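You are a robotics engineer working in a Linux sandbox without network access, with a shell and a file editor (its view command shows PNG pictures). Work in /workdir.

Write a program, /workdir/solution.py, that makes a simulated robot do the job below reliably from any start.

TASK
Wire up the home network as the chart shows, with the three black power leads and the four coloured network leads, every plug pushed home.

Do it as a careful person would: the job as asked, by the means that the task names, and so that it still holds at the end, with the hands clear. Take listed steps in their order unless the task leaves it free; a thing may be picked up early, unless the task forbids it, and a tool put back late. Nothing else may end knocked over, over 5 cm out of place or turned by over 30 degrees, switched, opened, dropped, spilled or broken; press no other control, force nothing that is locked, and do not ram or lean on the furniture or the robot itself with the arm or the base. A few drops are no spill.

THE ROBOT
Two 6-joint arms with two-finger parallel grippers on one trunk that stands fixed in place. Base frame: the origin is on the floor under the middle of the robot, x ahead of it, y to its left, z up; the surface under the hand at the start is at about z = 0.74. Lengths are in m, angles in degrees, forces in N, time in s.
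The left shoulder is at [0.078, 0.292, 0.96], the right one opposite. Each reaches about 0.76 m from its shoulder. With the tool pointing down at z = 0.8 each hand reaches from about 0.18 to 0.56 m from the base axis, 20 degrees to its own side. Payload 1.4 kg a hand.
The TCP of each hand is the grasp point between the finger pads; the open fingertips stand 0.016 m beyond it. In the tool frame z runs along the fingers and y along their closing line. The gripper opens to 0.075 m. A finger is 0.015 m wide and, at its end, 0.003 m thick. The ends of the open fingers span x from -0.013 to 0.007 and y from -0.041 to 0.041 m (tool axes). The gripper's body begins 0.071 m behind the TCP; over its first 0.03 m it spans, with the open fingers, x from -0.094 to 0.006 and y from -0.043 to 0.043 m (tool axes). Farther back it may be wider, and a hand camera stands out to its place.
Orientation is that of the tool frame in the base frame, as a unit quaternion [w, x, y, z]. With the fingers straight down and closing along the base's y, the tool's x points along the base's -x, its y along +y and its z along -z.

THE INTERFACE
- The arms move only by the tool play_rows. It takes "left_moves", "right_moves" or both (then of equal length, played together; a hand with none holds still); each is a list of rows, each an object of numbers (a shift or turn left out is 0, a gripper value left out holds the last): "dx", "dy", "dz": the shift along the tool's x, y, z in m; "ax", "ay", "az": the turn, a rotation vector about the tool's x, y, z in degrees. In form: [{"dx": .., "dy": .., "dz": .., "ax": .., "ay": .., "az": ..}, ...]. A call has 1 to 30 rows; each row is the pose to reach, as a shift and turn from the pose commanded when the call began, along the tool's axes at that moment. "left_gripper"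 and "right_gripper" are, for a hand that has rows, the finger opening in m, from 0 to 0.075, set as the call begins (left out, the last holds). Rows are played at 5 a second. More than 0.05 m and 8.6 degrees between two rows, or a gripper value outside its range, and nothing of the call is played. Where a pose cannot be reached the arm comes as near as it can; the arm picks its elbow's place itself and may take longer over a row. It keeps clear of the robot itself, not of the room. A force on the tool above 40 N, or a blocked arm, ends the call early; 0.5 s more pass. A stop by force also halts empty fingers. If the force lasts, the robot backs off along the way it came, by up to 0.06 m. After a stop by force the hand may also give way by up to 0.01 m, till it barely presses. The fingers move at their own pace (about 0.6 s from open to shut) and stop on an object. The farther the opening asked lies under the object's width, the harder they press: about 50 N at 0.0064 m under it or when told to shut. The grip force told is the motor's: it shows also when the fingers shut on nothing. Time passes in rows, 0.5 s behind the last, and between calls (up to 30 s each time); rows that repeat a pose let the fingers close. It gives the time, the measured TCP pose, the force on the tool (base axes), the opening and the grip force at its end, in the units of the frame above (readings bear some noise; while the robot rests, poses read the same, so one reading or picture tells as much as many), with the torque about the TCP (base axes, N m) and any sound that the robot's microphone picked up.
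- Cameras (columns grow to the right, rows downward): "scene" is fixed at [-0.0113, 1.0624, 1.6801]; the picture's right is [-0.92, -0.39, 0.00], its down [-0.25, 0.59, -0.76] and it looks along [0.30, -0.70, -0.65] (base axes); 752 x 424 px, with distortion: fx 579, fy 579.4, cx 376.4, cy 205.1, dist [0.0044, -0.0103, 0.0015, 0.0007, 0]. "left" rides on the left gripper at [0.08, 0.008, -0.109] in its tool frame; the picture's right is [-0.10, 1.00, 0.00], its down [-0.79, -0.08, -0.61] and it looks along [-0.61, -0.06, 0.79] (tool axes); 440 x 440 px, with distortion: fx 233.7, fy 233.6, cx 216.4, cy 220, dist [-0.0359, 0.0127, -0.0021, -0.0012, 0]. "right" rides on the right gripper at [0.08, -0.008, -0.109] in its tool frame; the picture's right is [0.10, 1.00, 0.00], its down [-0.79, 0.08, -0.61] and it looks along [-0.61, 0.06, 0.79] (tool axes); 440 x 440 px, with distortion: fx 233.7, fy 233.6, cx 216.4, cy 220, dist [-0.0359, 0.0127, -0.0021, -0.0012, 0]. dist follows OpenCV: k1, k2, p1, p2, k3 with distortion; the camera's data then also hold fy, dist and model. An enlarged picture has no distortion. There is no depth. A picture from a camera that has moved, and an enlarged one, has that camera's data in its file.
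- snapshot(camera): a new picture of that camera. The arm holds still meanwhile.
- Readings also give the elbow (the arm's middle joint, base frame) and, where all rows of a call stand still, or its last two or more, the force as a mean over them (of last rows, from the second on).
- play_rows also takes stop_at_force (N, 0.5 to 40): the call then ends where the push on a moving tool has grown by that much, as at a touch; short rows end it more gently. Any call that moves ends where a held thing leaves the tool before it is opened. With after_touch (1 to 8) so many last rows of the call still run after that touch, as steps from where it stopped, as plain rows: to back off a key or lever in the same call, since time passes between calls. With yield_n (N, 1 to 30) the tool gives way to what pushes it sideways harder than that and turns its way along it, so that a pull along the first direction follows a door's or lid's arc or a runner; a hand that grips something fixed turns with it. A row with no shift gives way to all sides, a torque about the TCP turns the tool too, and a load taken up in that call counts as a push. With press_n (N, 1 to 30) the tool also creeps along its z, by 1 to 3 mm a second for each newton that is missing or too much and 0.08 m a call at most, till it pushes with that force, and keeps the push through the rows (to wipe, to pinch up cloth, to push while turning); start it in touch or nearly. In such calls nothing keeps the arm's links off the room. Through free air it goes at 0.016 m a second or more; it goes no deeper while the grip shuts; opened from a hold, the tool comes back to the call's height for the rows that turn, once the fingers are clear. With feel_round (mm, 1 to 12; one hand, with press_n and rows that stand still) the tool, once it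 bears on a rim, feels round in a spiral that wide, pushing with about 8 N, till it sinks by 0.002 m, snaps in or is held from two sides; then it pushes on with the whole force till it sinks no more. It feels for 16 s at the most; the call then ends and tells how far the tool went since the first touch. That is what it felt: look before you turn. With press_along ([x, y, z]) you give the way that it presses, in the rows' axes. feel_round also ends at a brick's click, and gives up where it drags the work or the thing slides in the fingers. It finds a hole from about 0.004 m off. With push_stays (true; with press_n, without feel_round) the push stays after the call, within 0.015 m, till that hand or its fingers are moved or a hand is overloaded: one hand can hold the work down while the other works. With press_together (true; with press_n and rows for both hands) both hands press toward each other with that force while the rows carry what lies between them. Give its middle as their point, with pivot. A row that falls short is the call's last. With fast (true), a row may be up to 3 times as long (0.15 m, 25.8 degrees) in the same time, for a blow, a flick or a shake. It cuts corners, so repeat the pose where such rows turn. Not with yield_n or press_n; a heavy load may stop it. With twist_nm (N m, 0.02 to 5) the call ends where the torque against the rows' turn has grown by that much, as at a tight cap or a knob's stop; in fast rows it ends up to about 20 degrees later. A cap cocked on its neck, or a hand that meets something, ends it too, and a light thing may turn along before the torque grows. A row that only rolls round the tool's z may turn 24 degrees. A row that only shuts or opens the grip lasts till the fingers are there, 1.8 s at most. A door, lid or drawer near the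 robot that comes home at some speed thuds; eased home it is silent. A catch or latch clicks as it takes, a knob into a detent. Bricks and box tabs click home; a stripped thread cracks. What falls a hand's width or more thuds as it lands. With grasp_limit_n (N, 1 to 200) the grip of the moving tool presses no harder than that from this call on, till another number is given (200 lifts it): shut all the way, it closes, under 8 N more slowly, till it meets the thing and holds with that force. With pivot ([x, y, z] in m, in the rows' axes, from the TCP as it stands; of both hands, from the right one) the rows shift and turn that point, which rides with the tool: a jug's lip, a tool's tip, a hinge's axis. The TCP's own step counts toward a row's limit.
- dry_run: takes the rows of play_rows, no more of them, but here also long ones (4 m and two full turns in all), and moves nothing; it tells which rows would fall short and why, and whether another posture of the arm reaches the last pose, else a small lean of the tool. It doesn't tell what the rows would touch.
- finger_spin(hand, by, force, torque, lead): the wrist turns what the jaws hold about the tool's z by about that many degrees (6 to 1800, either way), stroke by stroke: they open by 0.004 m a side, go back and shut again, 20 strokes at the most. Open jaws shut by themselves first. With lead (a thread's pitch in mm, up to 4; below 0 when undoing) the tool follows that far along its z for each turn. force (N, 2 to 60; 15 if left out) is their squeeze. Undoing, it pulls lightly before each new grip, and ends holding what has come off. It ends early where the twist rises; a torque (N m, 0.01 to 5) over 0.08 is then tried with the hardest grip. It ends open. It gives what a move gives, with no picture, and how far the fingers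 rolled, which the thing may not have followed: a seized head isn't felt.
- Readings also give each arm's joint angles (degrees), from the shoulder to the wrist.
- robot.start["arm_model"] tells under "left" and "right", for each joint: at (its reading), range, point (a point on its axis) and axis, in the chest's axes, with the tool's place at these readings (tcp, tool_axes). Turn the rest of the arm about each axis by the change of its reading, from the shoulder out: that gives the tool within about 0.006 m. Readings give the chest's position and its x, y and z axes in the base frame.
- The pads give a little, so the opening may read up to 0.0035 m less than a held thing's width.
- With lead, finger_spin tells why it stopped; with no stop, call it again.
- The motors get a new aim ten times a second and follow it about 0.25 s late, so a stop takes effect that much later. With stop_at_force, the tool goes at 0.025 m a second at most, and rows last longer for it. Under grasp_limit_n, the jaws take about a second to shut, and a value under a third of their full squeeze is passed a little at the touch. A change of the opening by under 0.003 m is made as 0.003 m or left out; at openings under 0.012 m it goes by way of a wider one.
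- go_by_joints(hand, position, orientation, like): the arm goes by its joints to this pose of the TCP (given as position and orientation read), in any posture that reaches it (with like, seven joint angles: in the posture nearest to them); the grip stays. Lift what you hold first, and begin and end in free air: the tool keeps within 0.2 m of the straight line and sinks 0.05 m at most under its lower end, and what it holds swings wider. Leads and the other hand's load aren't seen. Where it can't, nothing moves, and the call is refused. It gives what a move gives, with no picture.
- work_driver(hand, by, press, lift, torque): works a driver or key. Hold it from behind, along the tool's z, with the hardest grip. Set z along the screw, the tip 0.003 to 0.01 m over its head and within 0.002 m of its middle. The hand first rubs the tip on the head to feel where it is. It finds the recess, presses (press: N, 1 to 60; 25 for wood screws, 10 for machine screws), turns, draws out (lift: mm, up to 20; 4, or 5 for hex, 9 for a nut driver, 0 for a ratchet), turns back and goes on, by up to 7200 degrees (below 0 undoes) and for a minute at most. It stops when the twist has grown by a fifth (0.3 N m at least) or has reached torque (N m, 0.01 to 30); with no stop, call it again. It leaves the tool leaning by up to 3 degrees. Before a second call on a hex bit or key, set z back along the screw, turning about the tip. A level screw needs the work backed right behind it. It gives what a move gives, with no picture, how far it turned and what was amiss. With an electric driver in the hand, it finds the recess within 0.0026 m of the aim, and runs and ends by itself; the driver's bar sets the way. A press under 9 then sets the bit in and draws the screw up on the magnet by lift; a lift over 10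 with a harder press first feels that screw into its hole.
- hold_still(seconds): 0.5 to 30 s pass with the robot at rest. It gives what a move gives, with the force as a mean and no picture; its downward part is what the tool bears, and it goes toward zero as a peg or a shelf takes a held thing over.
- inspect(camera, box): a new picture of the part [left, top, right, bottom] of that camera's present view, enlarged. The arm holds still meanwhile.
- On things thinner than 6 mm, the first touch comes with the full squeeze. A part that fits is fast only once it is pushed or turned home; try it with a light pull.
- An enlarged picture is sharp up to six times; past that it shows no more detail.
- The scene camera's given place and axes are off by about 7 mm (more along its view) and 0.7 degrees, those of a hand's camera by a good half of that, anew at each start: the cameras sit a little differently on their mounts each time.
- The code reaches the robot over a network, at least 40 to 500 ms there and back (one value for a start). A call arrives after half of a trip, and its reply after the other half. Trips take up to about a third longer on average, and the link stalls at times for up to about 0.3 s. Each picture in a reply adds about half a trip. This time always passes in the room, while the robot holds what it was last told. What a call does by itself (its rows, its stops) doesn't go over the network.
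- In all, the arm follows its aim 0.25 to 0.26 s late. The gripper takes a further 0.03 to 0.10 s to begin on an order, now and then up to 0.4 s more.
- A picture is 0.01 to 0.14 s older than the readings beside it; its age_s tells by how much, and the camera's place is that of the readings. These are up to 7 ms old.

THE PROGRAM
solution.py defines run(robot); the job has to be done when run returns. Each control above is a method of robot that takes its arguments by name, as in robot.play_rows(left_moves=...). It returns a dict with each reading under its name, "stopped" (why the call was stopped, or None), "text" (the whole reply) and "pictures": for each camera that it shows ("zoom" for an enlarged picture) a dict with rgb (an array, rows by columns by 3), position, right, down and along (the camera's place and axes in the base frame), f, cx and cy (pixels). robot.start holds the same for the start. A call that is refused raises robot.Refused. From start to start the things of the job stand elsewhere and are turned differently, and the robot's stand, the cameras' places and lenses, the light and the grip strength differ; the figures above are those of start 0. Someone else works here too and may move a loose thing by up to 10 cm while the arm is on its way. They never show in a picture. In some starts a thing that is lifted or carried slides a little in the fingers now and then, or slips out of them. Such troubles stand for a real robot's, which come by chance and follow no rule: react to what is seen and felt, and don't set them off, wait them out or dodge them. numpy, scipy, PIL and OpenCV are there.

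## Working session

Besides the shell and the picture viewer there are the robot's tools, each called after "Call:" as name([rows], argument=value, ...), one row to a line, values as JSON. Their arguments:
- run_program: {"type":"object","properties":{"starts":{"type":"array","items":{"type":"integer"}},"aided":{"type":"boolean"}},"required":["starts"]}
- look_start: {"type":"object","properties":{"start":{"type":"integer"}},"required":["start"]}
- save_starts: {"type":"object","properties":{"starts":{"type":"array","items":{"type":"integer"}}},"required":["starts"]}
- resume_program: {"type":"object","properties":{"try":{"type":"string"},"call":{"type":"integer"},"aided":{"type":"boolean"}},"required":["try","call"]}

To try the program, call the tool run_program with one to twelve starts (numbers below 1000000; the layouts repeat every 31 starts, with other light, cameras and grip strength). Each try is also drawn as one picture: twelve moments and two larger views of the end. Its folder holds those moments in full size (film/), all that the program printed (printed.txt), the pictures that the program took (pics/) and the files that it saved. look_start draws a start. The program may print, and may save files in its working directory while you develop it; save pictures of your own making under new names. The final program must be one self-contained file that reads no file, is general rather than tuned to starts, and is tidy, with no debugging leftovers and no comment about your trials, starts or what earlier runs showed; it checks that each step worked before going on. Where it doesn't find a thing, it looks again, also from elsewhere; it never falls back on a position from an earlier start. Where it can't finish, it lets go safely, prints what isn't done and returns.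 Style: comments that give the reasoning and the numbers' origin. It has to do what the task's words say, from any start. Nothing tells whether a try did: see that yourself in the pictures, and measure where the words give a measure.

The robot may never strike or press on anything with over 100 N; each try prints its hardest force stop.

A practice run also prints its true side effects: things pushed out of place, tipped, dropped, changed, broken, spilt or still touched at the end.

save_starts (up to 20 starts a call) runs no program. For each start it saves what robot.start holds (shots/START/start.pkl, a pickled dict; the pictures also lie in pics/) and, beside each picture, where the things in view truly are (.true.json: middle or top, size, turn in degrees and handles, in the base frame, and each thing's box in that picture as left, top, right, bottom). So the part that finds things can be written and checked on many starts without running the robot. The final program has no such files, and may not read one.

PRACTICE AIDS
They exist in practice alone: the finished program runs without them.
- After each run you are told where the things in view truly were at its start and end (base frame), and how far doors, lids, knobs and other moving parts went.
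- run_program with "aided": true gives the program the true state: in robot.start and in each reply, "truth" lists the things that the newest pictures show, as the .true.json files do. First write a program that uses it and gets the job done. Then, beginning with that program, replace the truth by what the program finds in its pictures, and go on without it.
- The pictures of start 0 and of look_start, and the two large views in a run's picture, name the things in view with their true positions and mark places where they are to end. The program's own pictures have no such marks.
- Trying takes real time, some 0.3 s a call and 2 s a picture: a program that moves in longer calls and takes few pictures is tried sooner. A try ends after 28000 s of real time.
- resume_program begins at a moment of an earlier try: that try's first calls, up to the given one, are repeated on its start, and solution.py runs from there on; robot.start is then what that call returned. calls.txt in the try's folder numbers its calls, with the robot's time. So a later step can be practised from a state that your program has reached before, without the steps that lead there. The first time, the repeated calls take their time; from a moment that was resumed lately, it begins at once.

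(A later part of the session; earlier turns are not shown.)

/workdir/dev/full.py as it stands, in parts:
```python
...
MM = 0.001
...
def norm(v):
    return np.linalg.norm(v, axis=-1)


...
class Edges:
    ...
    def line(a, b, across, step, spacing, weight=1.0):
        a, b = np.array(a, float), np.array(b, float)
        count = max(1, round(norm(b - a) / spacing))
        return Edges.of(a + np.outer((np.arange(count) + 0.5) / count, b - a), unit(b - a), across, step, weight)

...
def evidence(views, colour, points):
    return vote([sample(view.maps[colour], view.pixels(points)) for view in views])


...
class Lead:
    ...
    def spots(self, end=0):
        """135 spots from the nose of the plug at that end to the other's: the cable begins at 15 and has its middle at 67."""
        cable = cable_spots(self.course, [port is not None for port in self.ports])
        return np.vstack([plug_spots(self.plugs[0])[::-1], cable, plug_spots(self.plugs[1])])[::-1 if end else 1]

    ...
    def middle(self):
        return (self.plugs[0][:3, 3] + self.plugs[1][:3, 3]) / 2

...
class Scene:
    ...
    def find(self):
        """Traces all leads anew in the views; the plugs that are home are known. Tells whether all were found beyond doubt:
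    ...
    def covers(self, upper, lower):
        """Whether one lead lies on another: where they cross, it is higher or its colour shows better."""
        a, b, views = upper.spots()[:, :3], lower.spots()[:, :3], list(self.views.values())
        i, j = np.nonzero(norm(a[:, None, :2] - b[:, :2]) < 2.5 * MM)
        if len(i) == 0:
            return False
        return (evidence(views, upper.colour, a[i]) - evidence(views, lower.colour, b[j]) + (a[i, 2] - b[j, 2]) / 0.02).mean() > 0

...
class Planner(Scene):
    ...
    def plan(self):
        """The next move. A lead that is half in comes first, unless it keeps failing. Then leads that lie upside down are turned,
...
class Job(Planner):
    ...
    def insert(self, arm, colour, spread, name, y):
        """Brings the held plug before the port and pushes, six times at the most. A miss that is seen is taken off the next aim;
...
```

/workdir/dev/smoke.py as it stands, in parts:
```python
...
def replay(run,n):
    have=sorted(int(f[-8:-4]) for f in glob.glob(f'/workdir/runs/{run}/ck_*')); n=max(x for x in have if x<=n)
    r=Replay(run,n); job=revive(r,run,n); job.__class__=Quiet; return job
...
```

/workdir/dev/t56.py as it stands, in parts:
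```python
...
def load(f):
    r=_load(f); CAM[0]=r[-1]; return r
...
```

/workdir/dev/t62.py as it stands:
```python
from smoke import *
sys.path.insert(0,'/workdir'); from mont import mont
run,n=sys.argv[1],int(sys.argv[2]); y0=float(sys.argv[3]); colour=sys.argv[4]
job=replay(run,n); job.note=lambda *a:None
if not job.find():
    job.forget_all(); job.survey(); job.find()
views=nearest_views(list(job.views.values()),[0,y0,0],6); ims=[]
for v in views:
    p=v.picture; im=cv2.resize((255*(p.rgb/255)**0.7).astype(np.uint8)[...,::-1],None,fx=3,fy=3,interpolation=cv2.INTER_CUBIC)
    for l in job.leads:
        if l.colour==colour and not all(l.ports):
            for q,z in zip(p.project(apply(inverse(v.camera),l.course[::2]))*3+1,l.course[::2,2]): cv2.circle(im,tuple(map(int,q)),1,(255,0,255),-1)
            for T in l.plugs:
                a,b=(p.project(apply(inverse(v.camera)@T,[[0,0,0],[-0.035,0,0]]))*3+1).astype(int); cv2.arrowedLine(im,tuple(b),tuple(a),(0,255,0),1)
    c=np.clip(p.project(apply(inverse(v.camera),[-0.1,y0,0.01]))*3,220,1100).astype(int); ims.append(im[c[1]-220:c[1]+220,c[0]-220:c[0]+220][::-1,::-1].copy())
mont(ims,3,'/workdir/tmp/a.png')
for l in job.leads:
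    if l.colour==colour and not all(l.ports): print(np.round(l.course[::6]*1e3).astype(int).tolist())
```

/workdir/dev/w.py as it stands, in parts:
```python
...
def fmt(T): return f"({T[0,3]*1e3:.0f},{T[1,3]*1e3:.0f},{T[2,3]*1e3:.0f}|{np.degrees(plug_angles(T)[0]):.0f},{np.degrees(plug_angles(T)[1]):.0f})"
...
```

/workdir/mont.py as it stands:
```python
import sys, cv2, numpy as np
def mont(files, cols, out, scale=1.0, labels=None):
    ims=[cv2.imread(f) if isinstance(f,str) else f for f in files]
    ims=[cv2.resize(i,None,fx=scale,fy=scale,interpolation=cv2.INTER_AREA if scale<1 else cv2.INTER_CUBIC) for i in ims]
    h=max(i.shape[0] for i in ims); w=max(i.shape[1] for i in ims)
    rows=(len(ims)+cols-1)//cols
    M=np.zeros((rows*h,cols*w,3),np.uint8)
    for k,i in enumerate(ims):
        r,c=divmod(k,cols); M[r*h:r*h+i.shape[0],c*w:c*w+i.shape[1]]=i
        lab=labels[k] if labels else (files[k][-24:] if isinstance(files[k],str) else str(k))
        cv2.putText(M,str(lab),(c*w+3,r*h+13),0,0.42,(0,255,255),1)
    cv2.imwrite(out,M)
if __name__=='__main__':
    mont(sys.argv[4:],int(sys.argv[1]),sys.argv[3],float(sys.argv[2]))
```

Call:
run_program(starts=[78,79,83,84,90,92,93,95,102,111,119,130])

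```text
start 78: the program ran to its end; ended at 1715 s after 1024 calls; force stops 0; side effects: none; picture: runs/040_start78/film.png
truly, at the start (base frame, m): network lead middle [0.347, 0.302, 0.743]; network plug middle [0.439, 0.357, 0.746], turned -74.0 degrees; network plug middle [0.454, 0.305, 0.746], turned -73.0 degrees; power lead middle [0.323, 0.217, 0.743]; power plug middle [0.424, 0.253, 0.746], turned -85.0 degrees; power plug middle [0.429, 0.199, 0.746], turned -85.0 degrees; power lead middle [0.364, 0.12, 0.743]; power plug middle [0.467, 0.147, 0.746], turned -90.0 degrees; power plug middle [0.467, 0.093, 0.746], turned -90.0 degrees; network lead middle [0.354, 0.011, 0.743]; network plug middle [0.458, 0.041, 0.746], turned -88.0 degrees; network plug middle [0.459, -0.013, 0.746], turned -88.0 degrees; power lead middle [0.347, -0.14, 0.743]; power plug middle [0.424, -0.065, 0.746], turned -60.0 degrees; power plug middle [0.45, -0.112, 0.746], turned -60.0 degrees; network lead middle [0.268, -0.148, 0.744]
truly, at the end (base frame, m): network lead middle [0.399, 0.27, 0.771]; network plug middle [0.497, 0.342, 0.785], turned -90.0 degrees; power lead middle [0.416, 0.182, 0.774]; power plug middle [0.495, 0.064, 0.785], turned -90.0 degrees; power lead middle [0.41, 0.133, 0.77]; power plug middle [0.495, 0.026, 0.785], turned -90.0 degrees; network lead middle [0.412, 0.005, 0.772]; network plug middle [0.496, 0.118, 0.785], turned -88.0 degrees; network plug middle [0.496, -0.107, 0.785], turned -91.0 degrees; power lead middle [0.395, -0.039, 0.763]; power plug middle [0.495, -0.012, 0.785], turned -90.0 degrees; power plug middle [0.495, -0.069, 0.785], turned -90.0 degrees; network lead middle [0.398, -0.215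, 0.769]; network plug middle [0.496, -0.145, 0.785], turned -90.0 degrees; network plug middle [0.495, -0.284, 0.785], turned -91.0 degrees; network lead middle [0.394, -0.211, 0.77]
All seven leads are plugged in as the chart shows.

start 79: the program ran to its end; ended at 1366 s after 1017 calls; force stops 0; side effects: none; picture: runs/040_start79/film.png
truly, at the start (base frame, m): network lead middle [0.374, 0.257, 0.743]; network plug middle [0.45, 0.333, 0.746], turned -60.0 degrees; network plug middle [0.478, 0.287, 0.746], turned -60.0 degrees; power lead middle [0.404, 0.18, 0.743]; power plug middle [0.503, 0.219, 0.746], turned -83.0 degrees; power plug middle [0.51, 0.165, 0.746], turned -83.0 degrees; power lead middle [0.412, 0.092, 0.743]; power plug middle [0.519, 0.1, 0.746], turned -100.0 degrees; power plug middle [0.509, 0.047, 0.746], turned -100.0 degrees; network lead middle [0.371, -0.06, 0.743]; network plug middle [0.459, 0.003, 0.746], turned -69.0 degrees; network plug middle [0.478, -0.047, 0.746], turned -69.0 degrees; power lead middle [0.405, -0.13, 0.744]; power plug middle [0.5, -0.098, 0.746], turned -78.0 degrees; power plug middle [0.512, -0.15, 0.746], turned -78.0 degrees; network lead middle [0.305, -0.159, 0.743]
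truly, at the end (base frame, m): network lead middle [0.448, 0.22, 0.771]; network plug middle [0.546, 0.151, 0.785], turned -90.0 degrees; power lead middle [0.466, 0.132, 0.774]; power plug middle [0.545, 0.014, 0.785], turned -90.0 degrees; power lead middle [0.46, 0.083, 0.771]; power plug middle [0.545, 0.191, 0.785], turned -90.0 degrees; power plug middle [0.545, -0.024, 0.785], turned -90.0 degrees; network lead middle [0.462, -0.044, 0.773]; network plug middle [0.546, 0.068, 0.785], turned -89.0 degrees; network plug middle [0.546, -0.157, 0.785], turned -92.0 degrees; power lead middle [0.447, -0.078, 0.765]; power plug middle [0.545, -0.062, 0.785], turned -90.0 degrees; power plug middle [0.544, -0.119, 0.785], turned -89.0 degrees; network lead middle [0.448, -0.266, 0.769]; network plug middle [0.546, -0.195, 0.785], turned -89.0 degrees; network plug middle [0.546, -0.334, 0.785], turned -91.0 degrees
All seven leads are plugged in as the chart shows.

start 83: the program ran to its end; ended at 1242 s after 958 calls; force stops 0; side effects: none; picture: runs/040_start83/film.png
truly, at the start (base frame, m): network lead middle [0.319, 0.407, 0.743]; network plug middle [0.399, 0.479, 0.746], turned -63.0 degrees; network plug middle [0.424, 0.431, 0.746], turned -63.0 degrees; power lead middle [0.338, 0.284, 0.743]; power plug middle [0.421, 0.352, 0.746], turned -65.0 degrees; power plug middle [0.444, 0.303, 0.746], turned -65.0 degrees; power lead middle [0.368, 0.202, 0.748]; power plug middle [0.468, 0.24, 0.746], turned -89.0 degrees; power plug middle [0.469, 0.185, 0.746], turned -89.0 degrees; network lead middle [0.285, 0.169, 0.743]; network plug middle [0.393, 0.177, 0.746], turned -100.0 degrees; network plug middle [0.383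, 0.124, 0.746], turned -100.0 degrees; power lead middle [0.319, 0.008, 0.743]; power plug middle [0.406, 0.07, 0.746], turned -68.0 degrees; power plug middle [0.425, 0.02, 0.746], turned -68.0 degrees; network lead middle [0.252, -0.089, 0.743]
truly, at the end (base frame, m): network lead middle [0.398, 0.371, 0.771]; network plug middle [0.497, 0.442, 0.785], turned -90.0 degrees; network plug middle [0.495, 0.301, 0.785], turned -90.0 degrees; power lead middle [0.416, 0.282, 0.773]; power plug middle [0.495, 0.402, 0.785], turned -90.0 degrees; power plug middle [0.495, 0.164, 0.785], turned -91.0 degrees; power lead middle [0.41, 0.231, 0.771]; power plug middle [0.495, 0.341, 0.785], turned -90.0 degrees; power plug middle [0.495, 0.126, 0.785], turned -91.0 degrees; network lead middle [0.412, 0.106, 0.773]; network plug middle [0.496, 0.219, 0.785], turned -89.0 degrees; network plug middle [0.496, -0.007, 0.785], turned -91.0 degrees; power lead middle [0.395, 0.063, 0.764]; power plug middle [0.495, 0.088, 0.785], turned -91.0 degrees; power plug middle [0.495, 0.031, 0.785], turned -91.0 degrees; network lead middle [0.399, -0.114, 0.767]
All seven leads are plugged in as the chart shows.

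start 84: the program ran to its end; ended at 1709 s after 1174 calls; force stops 0; side effects: none; picture: runs/040_start84/film.png
truly, at the start (base frame, m): network lead middle [0.353, 0.376, 0.743]; network plug middle [0.45, 0.423, 0.746], turned -79.0 degrees; network plug middle [0.46, 0.37, 0.746], turned -79.0 degrees; power lead middle [0.332, 0.222, 0.744]; power plug middle [0.405, 0.293, 0.746], turned -63.0 degrees; power plug middle [0.439, 0.251, 0.746], turned -64.0 degrees; power lead middle [0.343, 0.186, 0.744]; power plug middle [0.447, 0.213, 0.746], turned -88.0 degrees; power plug middle [0.445, 0.158, 0.746], turned -93.0 degrees; network lead middle [0.345, 0.109, 0.743]; network plug middle [0.453, 0.108, 0.746], turned -105.0 degrees; network plug middle [0.44, 0.056, 0.746], turned -105.0 degrees; power lead middle [0.331, -0.056, 0.743]; power plug middle [0.415, 0.009, 0.746], turned -67.0 degrees; power plug middle [0.436, -0.041, 0.746], turned -67.0 degrees; network lead middle [0.272, -0.08, 0.745]
truly, at the end (base frame, m): network lead middle [0.399, 0.32, 0.771]; network plug middle [0.497, 0.392, 0.785], turned -90.0 degrees; network plug middle [0.497, 0.251, 0.785], turned -90.0 degrees; power lead middle [0.416, 0.233, 0.773]; power plug middle [0.494, 0.352, 0.785], turned -90.0 degrees; power plug middle [0.495, 0.114, 0.785], turned -91.0 degrees; power lead middle [0.411, 0.184, 0.769]; power plug middle [0.495, 0.291, 0.785], turned -90.0 degrees; power plug middle [0.495, 0.076, 0.785], turned -91.0 degrees; network lead middle [0.413, 0.055, 0.771]; network plug middle [0.497, 0.169, 0.785], turned -89.0 degrees; network plug middle [0.496, -0.057, 0.785], turned -90.0 degrees; power lead middle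 [0.395, 0.012, 0.764]; power plug middle [0.495, 0.038, 0.785], turned -91.0 degrees; power plug middle [0.495, -0.019, 0.785], turned -90.0 degrees; network lead middle [0.399, -0.166, 0.767]
Looking afresh: stopped in row 3 (left hand): the force on the tool changed by as much as was asked
Looking afresh: stopped in row 3 (left hand): the force on the tool changed by as much as was asked
Looking afresh: a black plug isn't where it was seen
All seven leads are plugged in as the chart shows.

start 90: the program ran to its end; ended at 1581 s after 1123 calls; force stops 0; side effects: none; picture: runs/040_start90/film.png
truly, at the start (base frame, m): network lead middle [0.347, 0.278, 0.743]; network plug middle [0.44, 0.332, 0.746], turned -74.0 degrees; network plug middle [0.455, 0.28, 0.746], turned -74.0 degrees; power lead middle [0.37, 0.202, 0.743]; power plug middle [0.48, 0.213, 0.746], turned -92.0 degrees; power plug middle [0.464, 0.166, 0.746], turned -97.0 degrees; power lead middle [0.4, 0.107, 0.743]; power plug middle [0.505, 0.106, 0.746], turned -101.0 degrees; power plug middle [0.495, 0.057, 0.746], turned -106.0 degrees; network lead middle [0.375, 0.017, 0.743]; network plug middle [0.482, 0.003, 0.746], turned -112.0 degrees; network plug middle [0.462, -0.047, 0.746], turned -112.0 degrees; power lead middle [0.418, -0.064, 0.747]; power plug middle [0.518, -0.062, 0.746], turned -98.0 degrees; power plug middle [0.511, -0.116, 0.746], turned -98.0 degrees; network lead middle [0.35, -0.167, 0.743]
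truly, at the end (base frame, m): network lead middle [0.449, 0.22, 0.771]; network plug middle [0.547, 0.292, 0.785], turned -90.0 degrees; network plug middle [0.547, 0.151, 0.785], turned -90.0 degrees; power lead middle [0.465, 0.132, 0.774]; power plug middle [0.545, 0.252, 0.785], turned -90.0 degrees; power plug middle [0.545, 0.014, 0.785], turned -90.0 degrees; power lead middle [0.46, 0.083, 0.77]; power plug middle [0.545, 0.191, 0.785], turned -90.0 degrees; power plug middle [0.545, -0.024, 0.785], turned -90.0 degrees; network lead middle [0.462, -0.045, 0.773]; network plug middle [0.546, 0.069, 0.785], turned -89.0 degrees; network plug middle [0.546, -0.157, 0.785], turned -91.0 degrees; power lead middle [0.45, -0.079, 0.767]; power plug middle [0.545, -0.062, 0.785], turned -90.0 degrees; power plug middle [0.545, -0.119, 0.785], turned -89.0 degrees; network lead middle [0.449, -0.265, 0.767]
Looking afresh: the fingers didn't shut on the plug's sides
All seven leads are plugged in as the chart shows.

start 92: the program ran to its end; ended at 1314 s after 1005 calls; force stops 0; side effects: none; picture: runs/040_start92/film.png
truly, at the start (base frame, m): network lead middle [0.375, 0.434, 0.743]; network plug middle [0.482, 0.422, 0.746], turned -111.0 degrees; network plug middle [0.463, 0.372, 0.746], turned -111.0 degrees; power lead middle [0.326, 0.252, 0.743]; power plug middle [0.433, 0.259, 0.746], turned -101.0 degrees; power plug middle [0.423, 0.206, 0.746], turned -101.0 degrees; power lead middle [0.359, 0.171, 0.743]; power plug middle [0.465, 0.167, 0.746], turned -107.0 degrees; power plug middle [0.45, 0.115, 0.746], turned -107.0 degrees; network lead middle [0.344, 0.02, 0.744]; network plug middle [0.445, 0.056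, 0.746], turned -85.0 degrees; network plug middle [0.452, 0.002, 0.746], turned -85.0 degrees; power lead middle [0.263, -0.014, 0.743]; power plug middle [0.357, 0.036, 0.746], turned -77.0 degrees; power plug middle [0.37, -0.017, 0.746], turned -77.0 degrees; network lead middle [0.35, -0.226, 0.743]
truly, at the end (base frame, m): network lead middle [0.399, 0.27, 0.771]; network plug middle [0.496, 0.342, 0.785], turned -90.0 degrees; network plug middle [0.497, 0.201, 0.785], turned -90.0 degrees; power lead middle [0.416, 0.183, 0.773]; power plug middle [0.495, 0.302, 0.785], turned -90.0 degrees; power plug middle [0.495, 0.064, 0.785], turned -90.0 degrees; power lead middle [0.41, 0.134, 0.769]; power plug middle [0.495, 0.241, 0.785], turned -89.0 degrees; power plug middle [0.495, 0.026, 0.785], turned -91.0 degrees; network lead middle [0.413, 0.005, 0.771]; network plug middle [0.496, 0.119, 0.785], turned -89.0 degrees; network plug middle [0.496, -0.107, 0.785], turned -91.0 degrees; power lead middle [0.395, -0.04, 0.763]; power plug middle [0.495, -0.012, 0.785], turned -91.0 degrees; power plug middle [0.495, -0.069, 0.785], turned -90.0 degrees; network lead middle [0.398, -0.213, 0.768]
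All seven leads are plugged in as the chart shows.

start 93: the program ran to its end; ended at 1393 s after 901 calls; force stops 0; side effects: none; picture: runs/040_start93/film.png
truly, at the start (base frame, m): network lead middle [0.323, 0.488, 0.743]; network plug middle [0.43, 0.478, 0.746], turned -110.0 degrees; network plug middle [0.411, 0.427, 0.746], turned -110.0 degrees; power lead middle [0.284, 0.314, 0.743]; power plug middle [0.391, 0.317, 0.746], turned -103.0 degrees; power plug middle [0.379, 0.265, 0.746], turned -103.0 degrees; power lead middle [0.308, 0.167, 0.743]; power plug middle [0.4, 0.22, 0.746], turned -75.0 degrees; power plug middle [0.416, 0.168, 0.746], turned -75.0 degrees; network lead middle [0.267, 0.13, 0.745]; network plug middle [0.375, 0.124, 0.746], turned -108.0 degrees; network plug middle [0.358, 0.071, 0.746], turned -108.0 degrees; power lead middle [0.31, 0.061, 0.744]; power plug middle [0.415, 0.067, 0.746], turned -101.0 degrees; power plug middle [0.405, 0.014, 0.746], turned -101.0 degrees; network lead middle [0.259, -0.109, 0.743]
truly, at the end (base frame, m): network lead middle [0.348, 0.32, 0.771]; network plug middle [0.446, 0.392, 0.785], turned -90.0 degrees; network plug middle [0.446, 0.251, 0.785], turned -91.0 degrees; power lead middle [0.366, 0.233, 0.773]; power plug middle [0.445, 0.352, 0.785], turned -90.0 degrees; power plug middle [0.445, 0.114, 0.785], turned -90.0 degrees; power lead middle [0.36, 0.183, 0.77]; power plug middle [0.445, 0.291, 0.785], turned -90.0 degrees; power plug middle [0.445, 0.076, 0.785], turned -90.0 degrees; network lead middle [0.362, 0.055, 0.771]; network plug middle [0.446, 0.168, 0.785], turned -88.0 degrees; network plug middle [0.446, -0.057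, 0.785], turned -91.0 degrees; power lead middle [0.346, 0.011, 0.763]; power plug middle [0.445, 0.038, 0.785], turned -90.0 degrees; power plug middle [0.445, -0.019, 0.785], turned -90.0 degrees; network lead middle [0.348, -0.163, 0.768]
All seven leads are plugged in as the chart shows.

start 95: the program ran to its end; ended at 1234 s after 945 calls; force stops 0; side effects: none; picture: runs/040_start95/film.png
truly, at the start (base frame, m): network lead middle [0.353, 0.34, 0.744]; network plug middle [0.43, 0.414, 0.746], turned -61.0 degrees; network plug middle [0.458, 0.368, 0.746], turned -61.0 degrees; power lead middle [0.361, 0.259, 0.743]; power plug middle [0.468, 0.269, 0.746], turned -96.0 degrees; power plug middle [0.457, 0.217, 0.746], turned -101.0 degrees; power lead middle [0.362, 0.107, 0.747]; power plug middle [0.466, 0.127, 0.746], turned -98.0 degrees; power plug middle [0.459, 0.073, 0.746], turned -98.0 degrees; network lead middle [0.285, 0.073, 0.743]; network plug middle [0.377, 0.13, 0.746], turned -72.0 degrees; network plug middle [0.393, 0.078, 0.746], turned -72.0 degrees; power lead middle [0.367, -0.11, 0.743]; power plug middle [0.435, -0.028, 0.746], turned -54.0 degrees; power plug middle [0.467, -0.072, 0.746], turned -54.0 degrees; network lead middle [0.281, -0.226, 0.743]
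truly, at the end (base frame, m): network lead middle [0.398, 0.271, 0.772]; network plug middle [0.497, 0.342, 0.785], turned -90.0 degrees; network plug middle [0.496, 0.201, 0.785], turned -91.0 degrees; power lead middle [0.416, 0.182, 0.773]; power plug middle [0.495, 0.064, 0.785], turned -90.0 degrees; power lead middle [0.411, 0.13, 0.771]; power plug middle [0.495, 0.241, 0.785], turned -90.0 degrees; power plug middle [0.495, 0.026, 0.785], turned -90.0 degrees; network lead middle [0.412, 0.006, 0.772]; network plug middle [0.496, 0.119, 0.785], turned -89.0 degrees; network plug middle [0.496, -0.107, 0.785], turned -91.0 degrees; power lead middle [0.395, -0.039, 0.763]; power plug middle [0.495, -0.012, 0.785], turned -90.0 degrees; power plug middle [0.495, -0.069, 0.785], turned -89.0 degrees; network lead middle [0.399, -0.213, 0.766]; network plug middle [0.496, -0.145, 0.785], turned -90.0 degrees
All seven leads are plugged in as the chart shows.

start 102: the program ran to its end; ended at 1418 s after 1048 calls; force stops 0; side effects: none; picture: runs/040_start102/film.png
truly, at the start (base frame, m): network lead middle [0.361, 0.282, 0.743]; network plug middle [0.452, 0.336, 0.746], turned -72.0 degrees; network plug middle [0.468, 0.29, 0.746], turned -73.0 degrees; power lead middle [0.404, 0.19, 0.743]; power plug middle [0.509, 0.207, 0.746], turned -91.0 degrees; power plug middle [0.505, 0.153, 0.746], turned -98.0 degrees; power lead middle [0.41, 0.05, 0.743]; power plug middle [0.501, 0.107, 0.746], turned -71.0 degrees; power plug middle [0.517, 0.056, 0.746], turned -74.0 degrees; network lead middle [0.354, -0.031, 0.744]; network plug middle [0.458, -0.032, 0.746], turned 96.0 degrees; network plug middle [0.441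, -0.074, 0.748], turned 55.0 degrees; power lead middle [0.403, -0.176, 0.743]; power plug middle [0.5, -0.132, 0.746], turned -80.0 degrees; power plug middle [0.509, -0.185, 0.746], turned -80.0 degrees; network lead middle [0.298, -0.215, 0.747]
truly, at the end (base frame, m): network lead middle [0.448, 0.22, 0.771]; network plug middle [0.546, 0.292, 0.785], turned -90.0 degrees; network plug middle [0.546, 0.151, 0.785], turned -90.0 degrees; power lead middle [0.465, 0.132, 0.774]; power plug middle [0.545, 0.014, 0.785], turned -90.0 degrees; power lead middle [0.46, 0.084, 0.771]; power plug middle [0.545, 0.191, 0.785], turned -90.0 degrees; power plug middle [0.545, -0.024, 0.785], turned -90.0 degrees; network lead middle [0.462, -0.045, 0.772]; network plug middle [0.546, 0.069, 0.785], turned -89.0 degrees; network plug middle [0.546, -0.157, 0.785], turned -91.0 degrees; power lead middle [0.445, -0.089, 0.764]; power plug middle [0.545, -0.062, 0.785], turned -90.0 degrees; power plug middle [0.545, -0.119, 0.785], turned -90.0 degrees; network lead middle [0.451, -0.268, 0.763]; network plug middle [0.547, -0.195, 0.785], turned -90.0 degrees
All seven leads are plugged in as the chart shows.

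start 111: the program ran to its end; ended at 1586 s after 1051 calls; force stops 0; side effects: none; picture: runs/040_start111/film.png
truly, at the start (base frame, m): network lead middle [0.321, 0.236, 0.743]; network plug middle [0.422, 0.273, 0.746], turned -85.0 degrees; network plug middle [0.428, 0.219, 0.746], turned -85.0 degrees; power lead middle [0.319, 0.142, 0.743]; power plug middle [0.425, 0.158, 0.746], turned -96.0 degrees; power plug middle [0.419, 0.105, 0.746], turned -96.0 degrees; power lead middle [0.354, 0.016, 0.743]; power plug middle [0.458, 0.044, 0.746], turned -90.0 degrees; power plug middle [0.458, -0.011, 0.746], turned -90.0 degrees; network lead middle [0.295, 0.001, 0.745]; network plug middle [0.399, 0.033, 0.746], turned -87.0 degrees; network plug middle [0.4, -0.021, 0.746], turned -87.0 degrees; power lead middle [0.266, -0.127, 0.743]; power plug middle [0.353, -0.066, 0.746], turned -70.0 degrees; power plug middle [0.372, -0.117, 0.746], turned -70.0 degrees; network lead middle [0.273, -0.302, 0.743]
truly, at the end (base frame, m): network lead middle [0.399, 0.171, 0.77]; network plug middle [0.496, 0.101, 0.785], turned -91.0 degrees; power lead middle [0.416, 0.082, 0.772]; power plug middle [0.495, -0.036, 0.785], turned -91.0 degrees; power lead middle [0.429, 0.021, 0.761]; power plug middle [0.495, 0.141, 0.785], turned -90.0 degrees; power plug middle [0.493, -0.074, 0.786], turned -90.0 degrees; network lead middle [0.412, -0.095, 0.772]; network plug middle [0.496, 0.018, 0.785], turned -88.0 degrees; network plug middle [0.496, -0.207, 0.785], turned -91.0 degrees; power lead middle [0.395, -0.144, 0.764]; power plug middle [0.495, -0.112, 0.785], turned -90.0 degrees; power plug middle [0.495, -0.169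, 0.785], turned -89.0 degrees; network lead middle [0.397, -0.312, 0.77]; network plug middle [0.496, -0.245, 0.785], turned -89.0 degrees; network plug middle [0.496, -0.384, 0.785], turned -93.0 degrees
Looking afresh: the fingers didn't shut on the cable
All seven leads are plugged in as the chart shows.

start 119: the program ran to its end; ended at 7138 s after 4171 calls; force stops 2, the hardest at 40 N; side effects: none; picture: runs/040_start119/film.png
truly, at the start (base frame, m): network lead middle [0.25, 0.21, 0.743]; network plug middle [0.353, 0.242, 0.746], turned -88.0 degrees; network plug middle [0.356, 0.188, 0.746], turned -88.0 degrees; power lead middle [0.344, 0.246, 0.746]; power plug middle [0.446, 0.254, 0.746], turned -117.0 degrees; power plug middle [0.421, 0.206, 0.746], turned -117.0 degrees; power lead middle [0.315, 0.117, 0.743]; power plug middle [0.41, 0.166, 0.746], turned -77.0 degrees; power plug middle [0.422, 0.113, 0.746], turned -77.0 degrees; network lead middle [0.328, 0.008, 0.743]; network plug middle [0.433, 0.034, 0.746], turned -90.0 degrees; network plug middle [0.433, -0.02, 0.746], turned -90.0 degrees; power lead middle [0.308, -0.081, 0.743]; power plug middle [0.411, -0.05, 0.746], turned -88.0 degrees; power plug middle [0.413, -0.104, 0.746], turned -88.0 degrees; network lead middle [0.315, -0.158, 0.743]
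truly, at the end (base frame, m): network lead middle [0.398, 0.261, 0.769]; network plug middle [0.496, 0.341, 0.785], turned -87.0 degrees; network plug middle [0.493, 0.2, 0.784], turned -85.0 degrees; power lead middle [0.284, -0.033, 0.729]; power plug middle [0.236, -0.057, 0.614], turned -40.0 degrees; power plug middle [0.416, 0.01, 0.748], turned 88.0 degrees; power lead middle [0.422, 0.105, 0.782]; power plug middle [0.492, 0.239, 0.785], turned -83.0 degrees; power plug middle [0.492, 0.025, 0.784], turned 111.0 degrees; network lead middle [0.412, 0.005, 0.769]; network plug middle [0.496, 0.118, 0.785], turned -86.0 degrees; network plug middle [0.496, -0.107, 0.785], turned -93.0 degrees; power lead middle [0.458, -0.01, 0.768]; power plug middle [0.495, -0.012, 0.785], turned -89.0 degrees; power plug middle [0.495, -0.069, 0.785], turned -90.0 degrees; network lead middle [0.399, -0.213, 0.767]
Looking afresh: the arm fell short of its aim
Looking afresh: a black plug isn't where it was seen
Looking afresh: stopped in row 4 (right hand): the held thing left the tool
Looking afresh: stopped in row 1 (left hand): the force on the tool passed its limit at 40 N (the readings are from after the stop)
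Looking afresh: the fingers didn't shut on the cable
Looking afresh: a black plug isn't where it was seen
Looking afresh: the fingers didn't shut on the plug's sides
Looking afresh: the fingers didn't shut on the cable
Looking afresh: stopped in row 20 (right hand): the force on the tool passed its limit at 40 N (the readings are from after the stop)
Looking afresh: the fingers didn't shut on the cable
Looking afresh: the fingers didn't shut on the cable
Looking afresh: the fingers didn't shut on the cable
Looking afresh: the fingers didn't shut on the cable
Looking afresh: the fingers didn't shut on the cable
Looking afresh: the fingers didn't shut on the cable
Looking afresh: the fingers didn't shut on the cable
Looking afresh: the fingers didn't shut on the cable
Looking afresh: the black plug for modem 9V lies out of reach
Looking afresh: the black plug for modem 9V lies out of reach
Looking afresh: a black plug isn't where it was seen
Looking afresh: a black plug isn't where it was seen
Looking afresh: a black plug isn't where it was seen
Looking afresh: the fingers didn't shut on the plug's sides
Looking afresh: the black plug for modem 9V lies out of reach
Looking afresh: the fingers didn't shut on the plug's sides
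Looking afresh: the black plug for router 12V lies out of reach
Looking afresh: the black plug for modem 9V lies out of reach
Looking afresh: the fingers didn't shut on the cable
Looking afresh: the fingers didn't shut on the cable
Looking afresh: the black plug for modem 9V lies out of reach
Looking afresh: a black plug isn't where it was seen
Looking afresh: the black plug for modem 9V lies out of reach
Looking afresh: the black plug for modem 9V lies out of reach
Looking afresh: a black plug isn't where it was seen
Looking afresh: stopped in row 4 (left hand): the arm was blocked
Not done: the black lead from modem 9V to backup 9V.

start 130: the program ran to its end; ended at 1308 s after 991 calls; force stops 0; side effects: none; picture: runs/040_start130/film.png
truly, at the start (base frame, m): network lead middle [0.405, 0.259, 0.763]; network plug middle [0.488, 0.324, 0.75], turned -142.0 degrees; network plug middle [0.506, 0.275, 0.748], turned 12.0 degrees; power lead middle [0.402, 0.289, 0.746]; power plug middle [0.491, 0.228, 0.747], turned -138.0 degrees; power plug middle [0.447, 0.194, 0.746], turned -138.0 degrees; power lead middle [0.383, 0.04, 0.743]; power plug middle [0.453, 0.119, 0.746], turned -55.0 degrees; power plug middle [0.485, 0.075, 0.746], turned -55.0 degrees; network lead middle [0.398, -0.008, 0.754]; network plug middle [0.503, 0.016, 0.746], turned -106.0 degrees; network plug middle [0.488, -0.035, 0.746], turned -106.0 degrees; power lead middle [0.306, -0.045, 0.743]; power plug middle [0.408, -0.014, 0.746], turned -85.0 degrees; power plug middle [0.411, -0.068, 0.746], turned -89.0 degrees; network lead middle [0.397, -0.266, 0.743]
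truly, at the end (base frame, m): network lead middle [0.449, 0.219, 0.77]; network plug middle [0.546, 0.151, 0.785], turned -90.0 degrees; power lead middle [0.476, 0.132, 0.794]; power plug middle [0.545, 0.252, 0.785], turned -89.0 degrees; power plug middle [0.545, 0.014, 0.785], turned -92.0 degrees; power lead middle [0.459, 0.083, 0.774]; power plug middle [0.545, 0.191, 0.785], turned -90.0 degrees; power plug middle [0.545, -0.024, 0.785], turned -90.0 degrees; network lead middle [0.466, -0.048, 0.779]; network plug middle [0.546, 0.068, 0.785], turned -89.0 degrees; network plug middle [0.546, -0.157, 0.785], turned -91.0 degrees; power lead middle [0.445, -0.095, 0.765]; power plug middle [0.545, -0.062, 0.785], turned -90.0 degrees; power plug middle [0.544, -0.119, 0.785], turned -89.0 degrees; network lead middle [0.449, -0.264, 0.767]; network plug middle [0.546, -0.195, 0.785], turned -90.0 degrees
All seven leads are plugged in as the chart shows.
```

View /workdir/runs/040_start119/film.png

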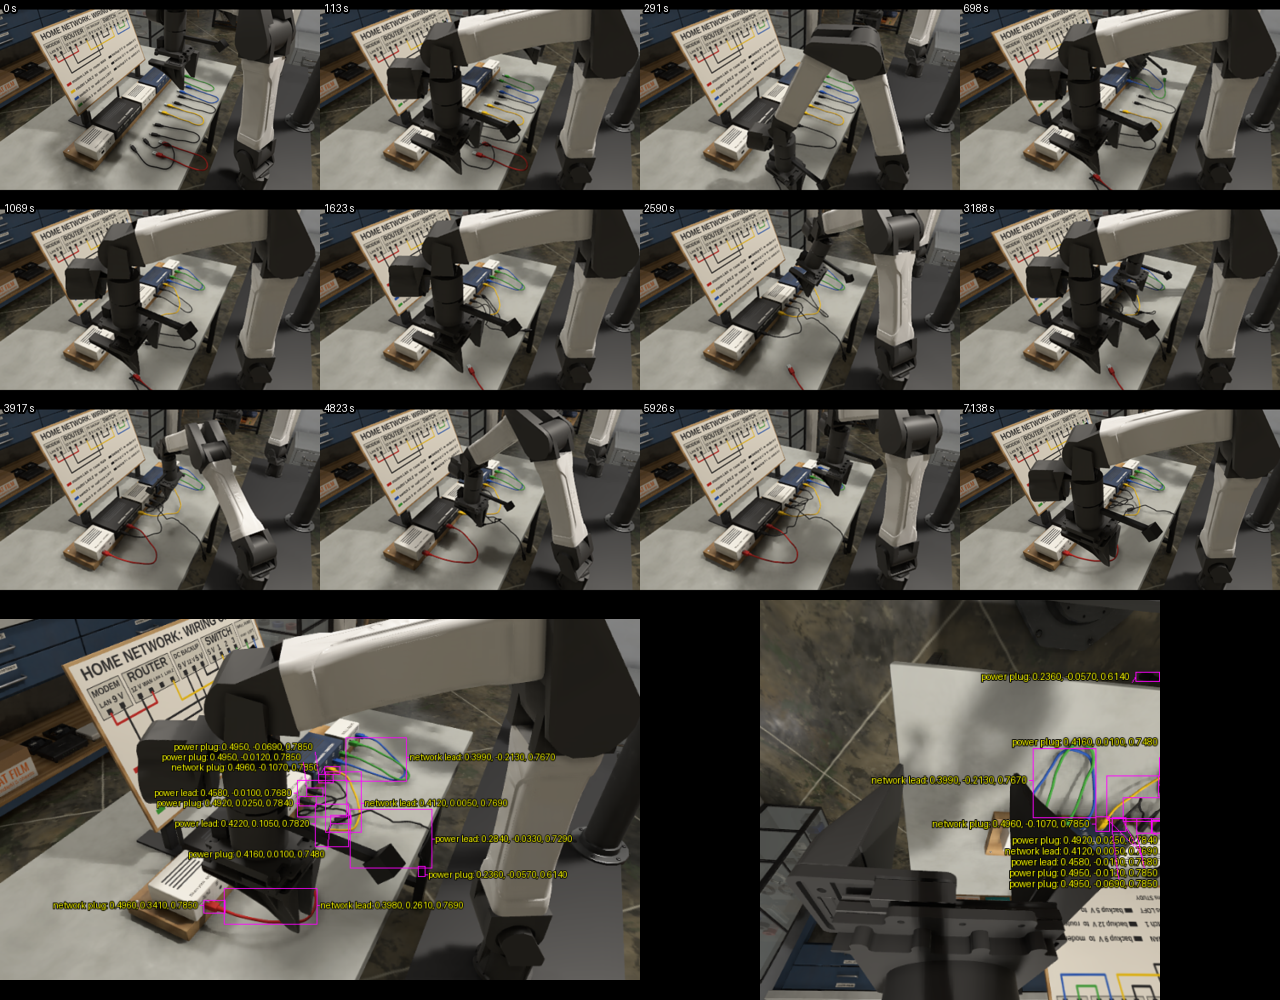

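```bash
cd /workdir; ls runs/040_start119 ; sed -n 60,66p runs/040_start119/calls.txt | cut -c1-300; ls runs/040_start119/pics | sed -n 100,108p; cat runs/040_start119/pics/$(ls runs/040_start119/pics | grep json | sed -n 40p)
```

```text
calls.txt
film
film.png
pics
printed.txt
solution.py
60 98.8 s snapshot
61 101.5 s play_rows
62 101.8 s snapshot
63 105.5 s play_rows
64 109.9 s play_rows
65 110.2 s snapshot
66 112.8 s play_rows
1019_zoom.png
101_zoom.json
101_zoom.png
1026_left.json
1026_left.png
1027_zoom.json
1027_zoom.png
1029_left.json
1029_left.png
{"position": [0.3746, -0.2402, 0.9312], "right": [-0.0986, 0.9951, -0.0117], "down": [0.6537, 0.0737, 0.7531], "along": [0.7503, 0.0666, -0.6577], "f": 233.7, "cx": 216.4, "cy": 220.0, "fy": 233.6, "dist": [-0.0359, 0.0127, -0.0021, -0.0012, 0], "model": "radial", "age_s": 0.041}
```

```bash
cd /workdir; cat > dev/time.py.txt <<'EOF'
EOF
rm dev/time.py.txt; cat > dev/line.py <<'EOF'
# line.py run y a b count : survey pictures near base y between picture numbers a and b
import sys,glob,json,cv2,numpy as np
sys.path.insert(0,'/workdir'); from mont import mont
run,y,a,b,count=sys.argv[1],float(sys.argv[2]),*map(int,sys.argv[3:6]); L=[]
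for f in glob.glob(f'/workdir/runs/{run}/pics/*t.json'):
    n=int(f.split('/')[-1].split('_')[0]); d=json.load(open(f))
    if a<=n<=b and abs(d['position'][1]-y)<0.045 and d['position'][2]>0.98 and d['position'][0]<0.36: L.append((n,f[:-4]+'png'))
L.sort(); print(len(L),[n for n,_ in L]); L=[L[i] for i in np.unique(np.linspace(0,len(L)-1,count).round().astype(int))]
mont([(255*(cv2.imread(f)[::-1,::-1][130:420,20:420]/255)**0.8).astype(np.uint8) for _,f in L],4,'/workdir/tmp/a.png',0.85,[n for n,_ in L])
EOF
rm -f tmp/a.png; python dev/line.py 040_start119 0.16 0 1800 20
```

```text
27 [0, 66, 134, 162, 184, 211, 230, 256, 659, 712, 753, 851, 924, 959, 1009, 1076, 1133, 1199, 1241, 1388, 1500, 1535, 1568, 1604, 1637, 1697, 1770]
```

View /workdir/tmp/a.png

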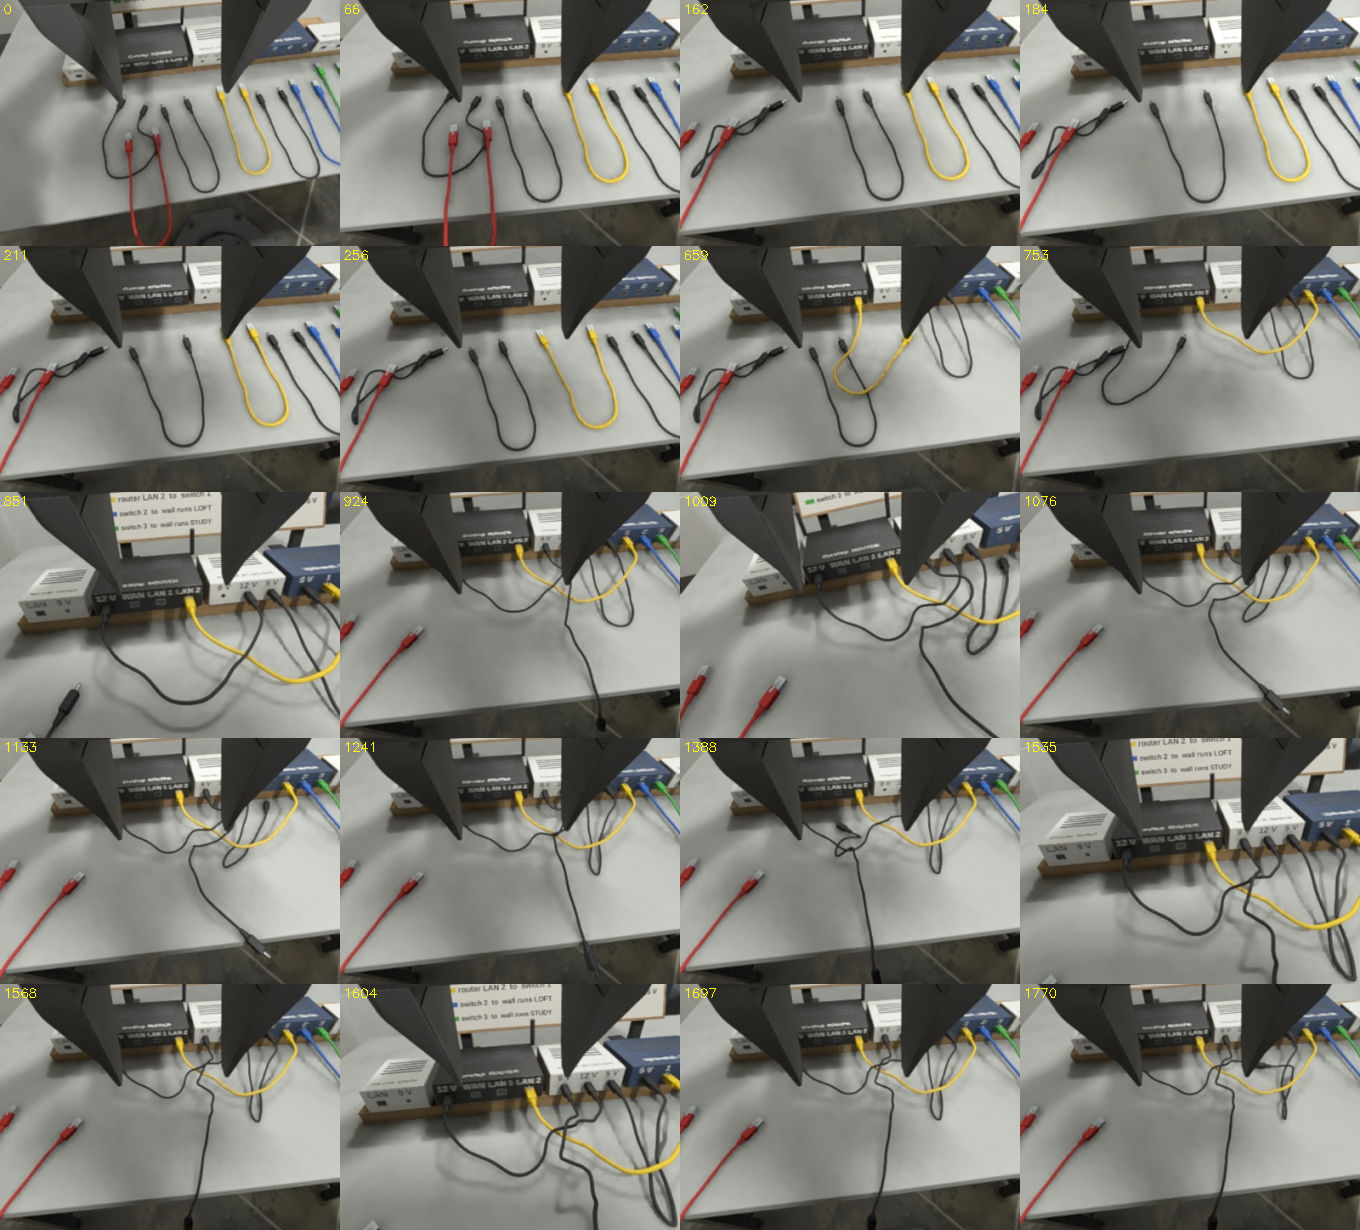

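```bash
cd /workdir; python dev/brief.py 039_start88 0 260 | cut -c1-200; cd dev; cat > t64.py <<'EOF'
from smoke import *
job=replay('039_start88',80); job.find()
for a in job.leads:
    for b in job.leads:
        if a is not b and job.covers(a,b): print(a.colour,fmt(a.plugs[0]),'covers',b.colour)
views=list(job.views.values())
red=[l for l in job.leads if l.colour=='red'][0]; bl=max([l for l in job.leads if l.colour=='black'],key=lambda l:l.middle()[1])
a,b=bl.spots()[:,:3],red.spots()[:,:3]
i,j=np.nonzero(norm(a[:,None,:2]-b[:,:2])<2.5*MM)
for x,y in zip(i,j): print(x,y,np.round(a[x]*1e3),np.round(b[y]*1e3),evidence(views,'black',a[x:x+1]),evidence(views,'red',b[y:y+1]))
print([fmt(p) for p in bl.plugs+red.plugs])
try: m=job.plan(); print(m.lead.colour,[np.round(p[:3,3]*1e3) for p in [m.grasp.tool]+m.path])
except AssertionError as e: print(e)
EOF
python t64.py; rm -f ../tmp/a.png; python t62.py 039_start88 80 0.2 none
```

```text
85 CLEAR red modem LAN 0.0 (-143,214,6|2,-2) (-118,399,6|14,-0) left 0.0 g2.9 laid
111 CLEAR red modem LAN 0.14 (-147,160,7|-51,2) (-119,338,6|-17,-0) left 0.14 g3.2 laid
 (find [(1.57), (1.59), (0.78)] 3.94)
134 CLEAR black router 12V 0.0 (-89,139,6|13,0) (-89,186,6|17,-0) left 0.0 g2.2 laid
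155 CLEAR black router 12V 0.01 (-75,87,6|8,-0) (-75,132,6|17,-0) left 0.01 g1.4 laid
 (find [(1.57), (1.33), (0.49)] 3.4)
 (find [(1.58), (1.6), (0.53)] 3.71)
198 CLEAR red modem LAN 0.02 (-131,319,16|-17,-2) (-118,341,6|-6,-0) left 0.02 g3.2 laid
223 CLEAR yellow router LAN2 0.03 (-65,6,7|0,0) (-65,53,6|12,-0) left 0.03 g2.9 laid
243 CLEAR yellow router LAN2 0.0 (-65,-49,6|-6,-1) (-65,-2,6|5,-0) left 0.0 g2.9 laid
260 CLEAR green switch 3 0.07 (-42,-315,6|-8,0) (-64,-409,6|-17,-0) right 0.07
red (-146,214,7|1,-1) covers black
62 24 [-209.  209.    2.] [-208.  211.    8.] [-0.02] [0.84]
63 24 [-209.  212.    2.] [-208.  211.    8.] [-0.07] [0.84]
['(-76,174,6|-28,-0)', '(-51,223,6|-27,0)', '(-146,214,7|1,-1)', '(-142,159,6|2,-2)']
#75   latch 3 0 0.97
#78   latch 0 0 0.95
#82   latch -3 1 0.95
#85   latch -3 0 0.96
#85 CLEAR red modem LAN 0.0 (-143,214,6|2,-2) (-118,399,6|14,-0) left 0.0
red [array([-190.,  212.,   18.]), array([-205.,  210.,   30.]), array([-205.,  210.,   39.]), array([-162.,  388.,   44.]), array([-162.,  388.,   38.]), array([-162.,  388.,   18.])]
```

View /workdir/tmp/a.png

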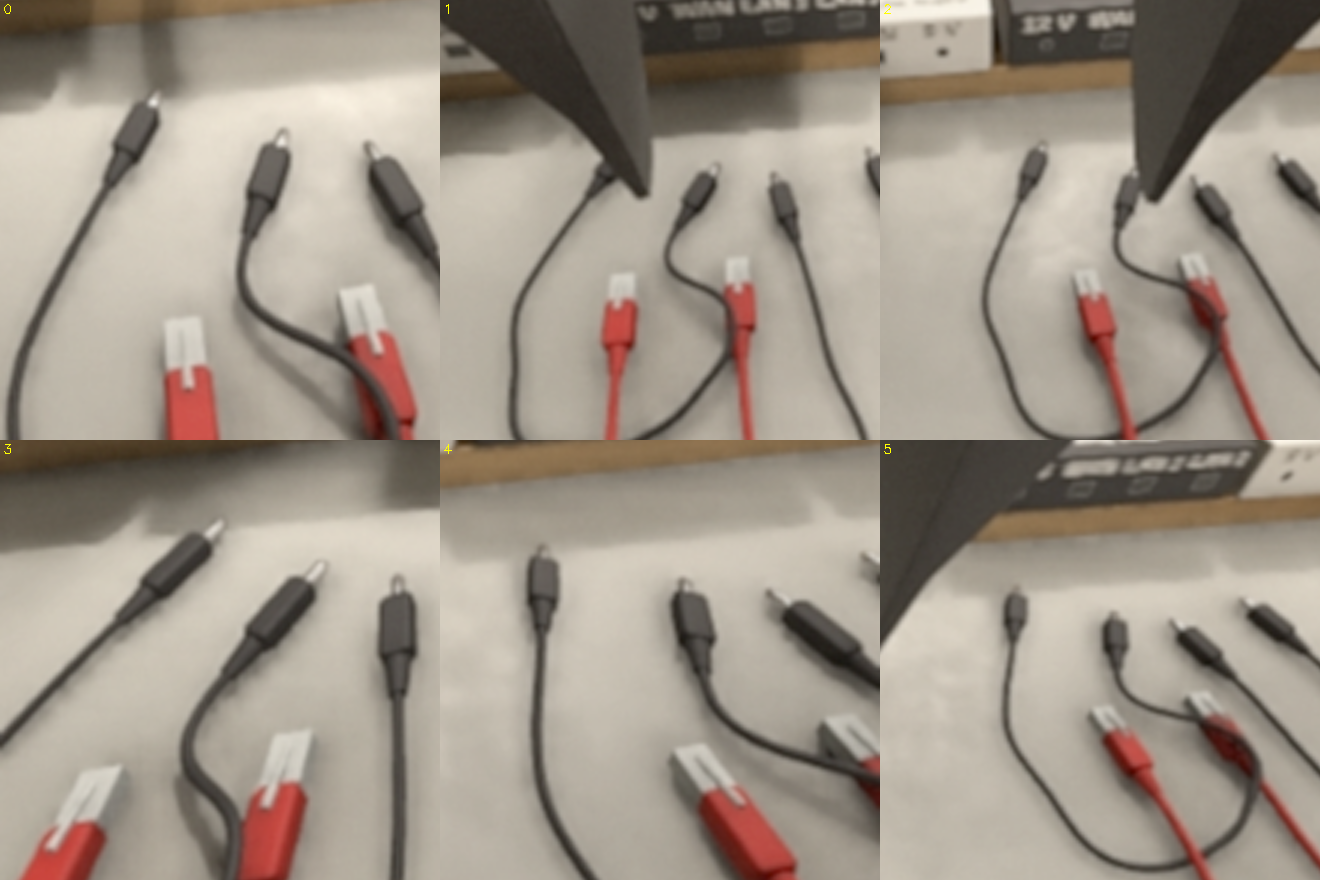

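```bash
cd /workdir; rm -f tmp/a.png; python - <<'EOF'
import glob,json,cv2,numpy as np
from mont import mont
ims=[];ls=[]
for run in ('040_start111','039_start80'):
    z=sorted(glob.glob(f'runs/{run}/pics/*_zoom.png'),key=lambda f:int(f.split('/')[-1].split('_')[0]))[-14:]
    for f in z:
        y=json.load(open(f[:-3]+'json'))['position'][1]
        if -0.135<y<-0.01: ims.append((255*(cv2.imread(f)[::-1,::-1]/255)**0.6).astype(np.uint8)); ls.append(f'{run[9:]} {f.split("/")[-1]} {y}')
mont(ims,len(ims)//2,'tmp/a.png',0.95,ls); print(ls)
EOF
grep " port " runs/039_start80/notes.txt | cut -c1-100; cat runs/040_start111/printed.txt
```

```text
['111 1089_zoom.png -0.0284', '111 1093_zoom.png -0.0819', '111 1096_zoom.png -0.1204', '80 1180_zoom.png -0.0297', '80 1185_zoom.png -0.0805', '80 1188_zoom.png -0.1174']
#1098 port modem LAN [ 1.1 -0.2  0. ] 0.84 empty 0.36
#1101 port modem 9V [ 0.8  0.1 -0.1] 0.89 empty 0.17
#1104 port router 12V [0.7 0.5 0. ] 0.59 empty 0.27
#1107 port router WAN [0.9 0.2 0. ] 0.87 empty 0.29
#1110 port router LAN2 [ 0.9 -0.1  0.2] 0.8 empty 0.34
#1113 port backup 9V [ 0.5  0.4 -0. ] 0.92 empty 0.25
#1117 port backup 12V [0.1 0.4 0.2] 0.5 empty 0.11
#1120 port backup 5V [ 0.5  0.7 -0.1] 0.66 empty 0.17
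#1123 port switch 5V [0.8 0.7 0.1] 0.54 empty 0.21
#1126 port switch 1 [ 0.2  0.6 -0.1] 0.74 empty 0.36
#1129 port switch 2 [0.5 0.  0.1] 0.85 empty 0.39
#1132 port switch 3 [-1.4 -0.3 -0. ] 0.88 empty 0.49
#1135 port wall STUDY [ 0.9  0.  -0.1] 0.85 empty 0.47
#1138 port wall LOFT [ 0.3  0.6 -0.1] 0.86 empty 0.43
Looking afresh: the fingers didn't shut on the cable
All seven leads are plugged in as the chart shows.
```

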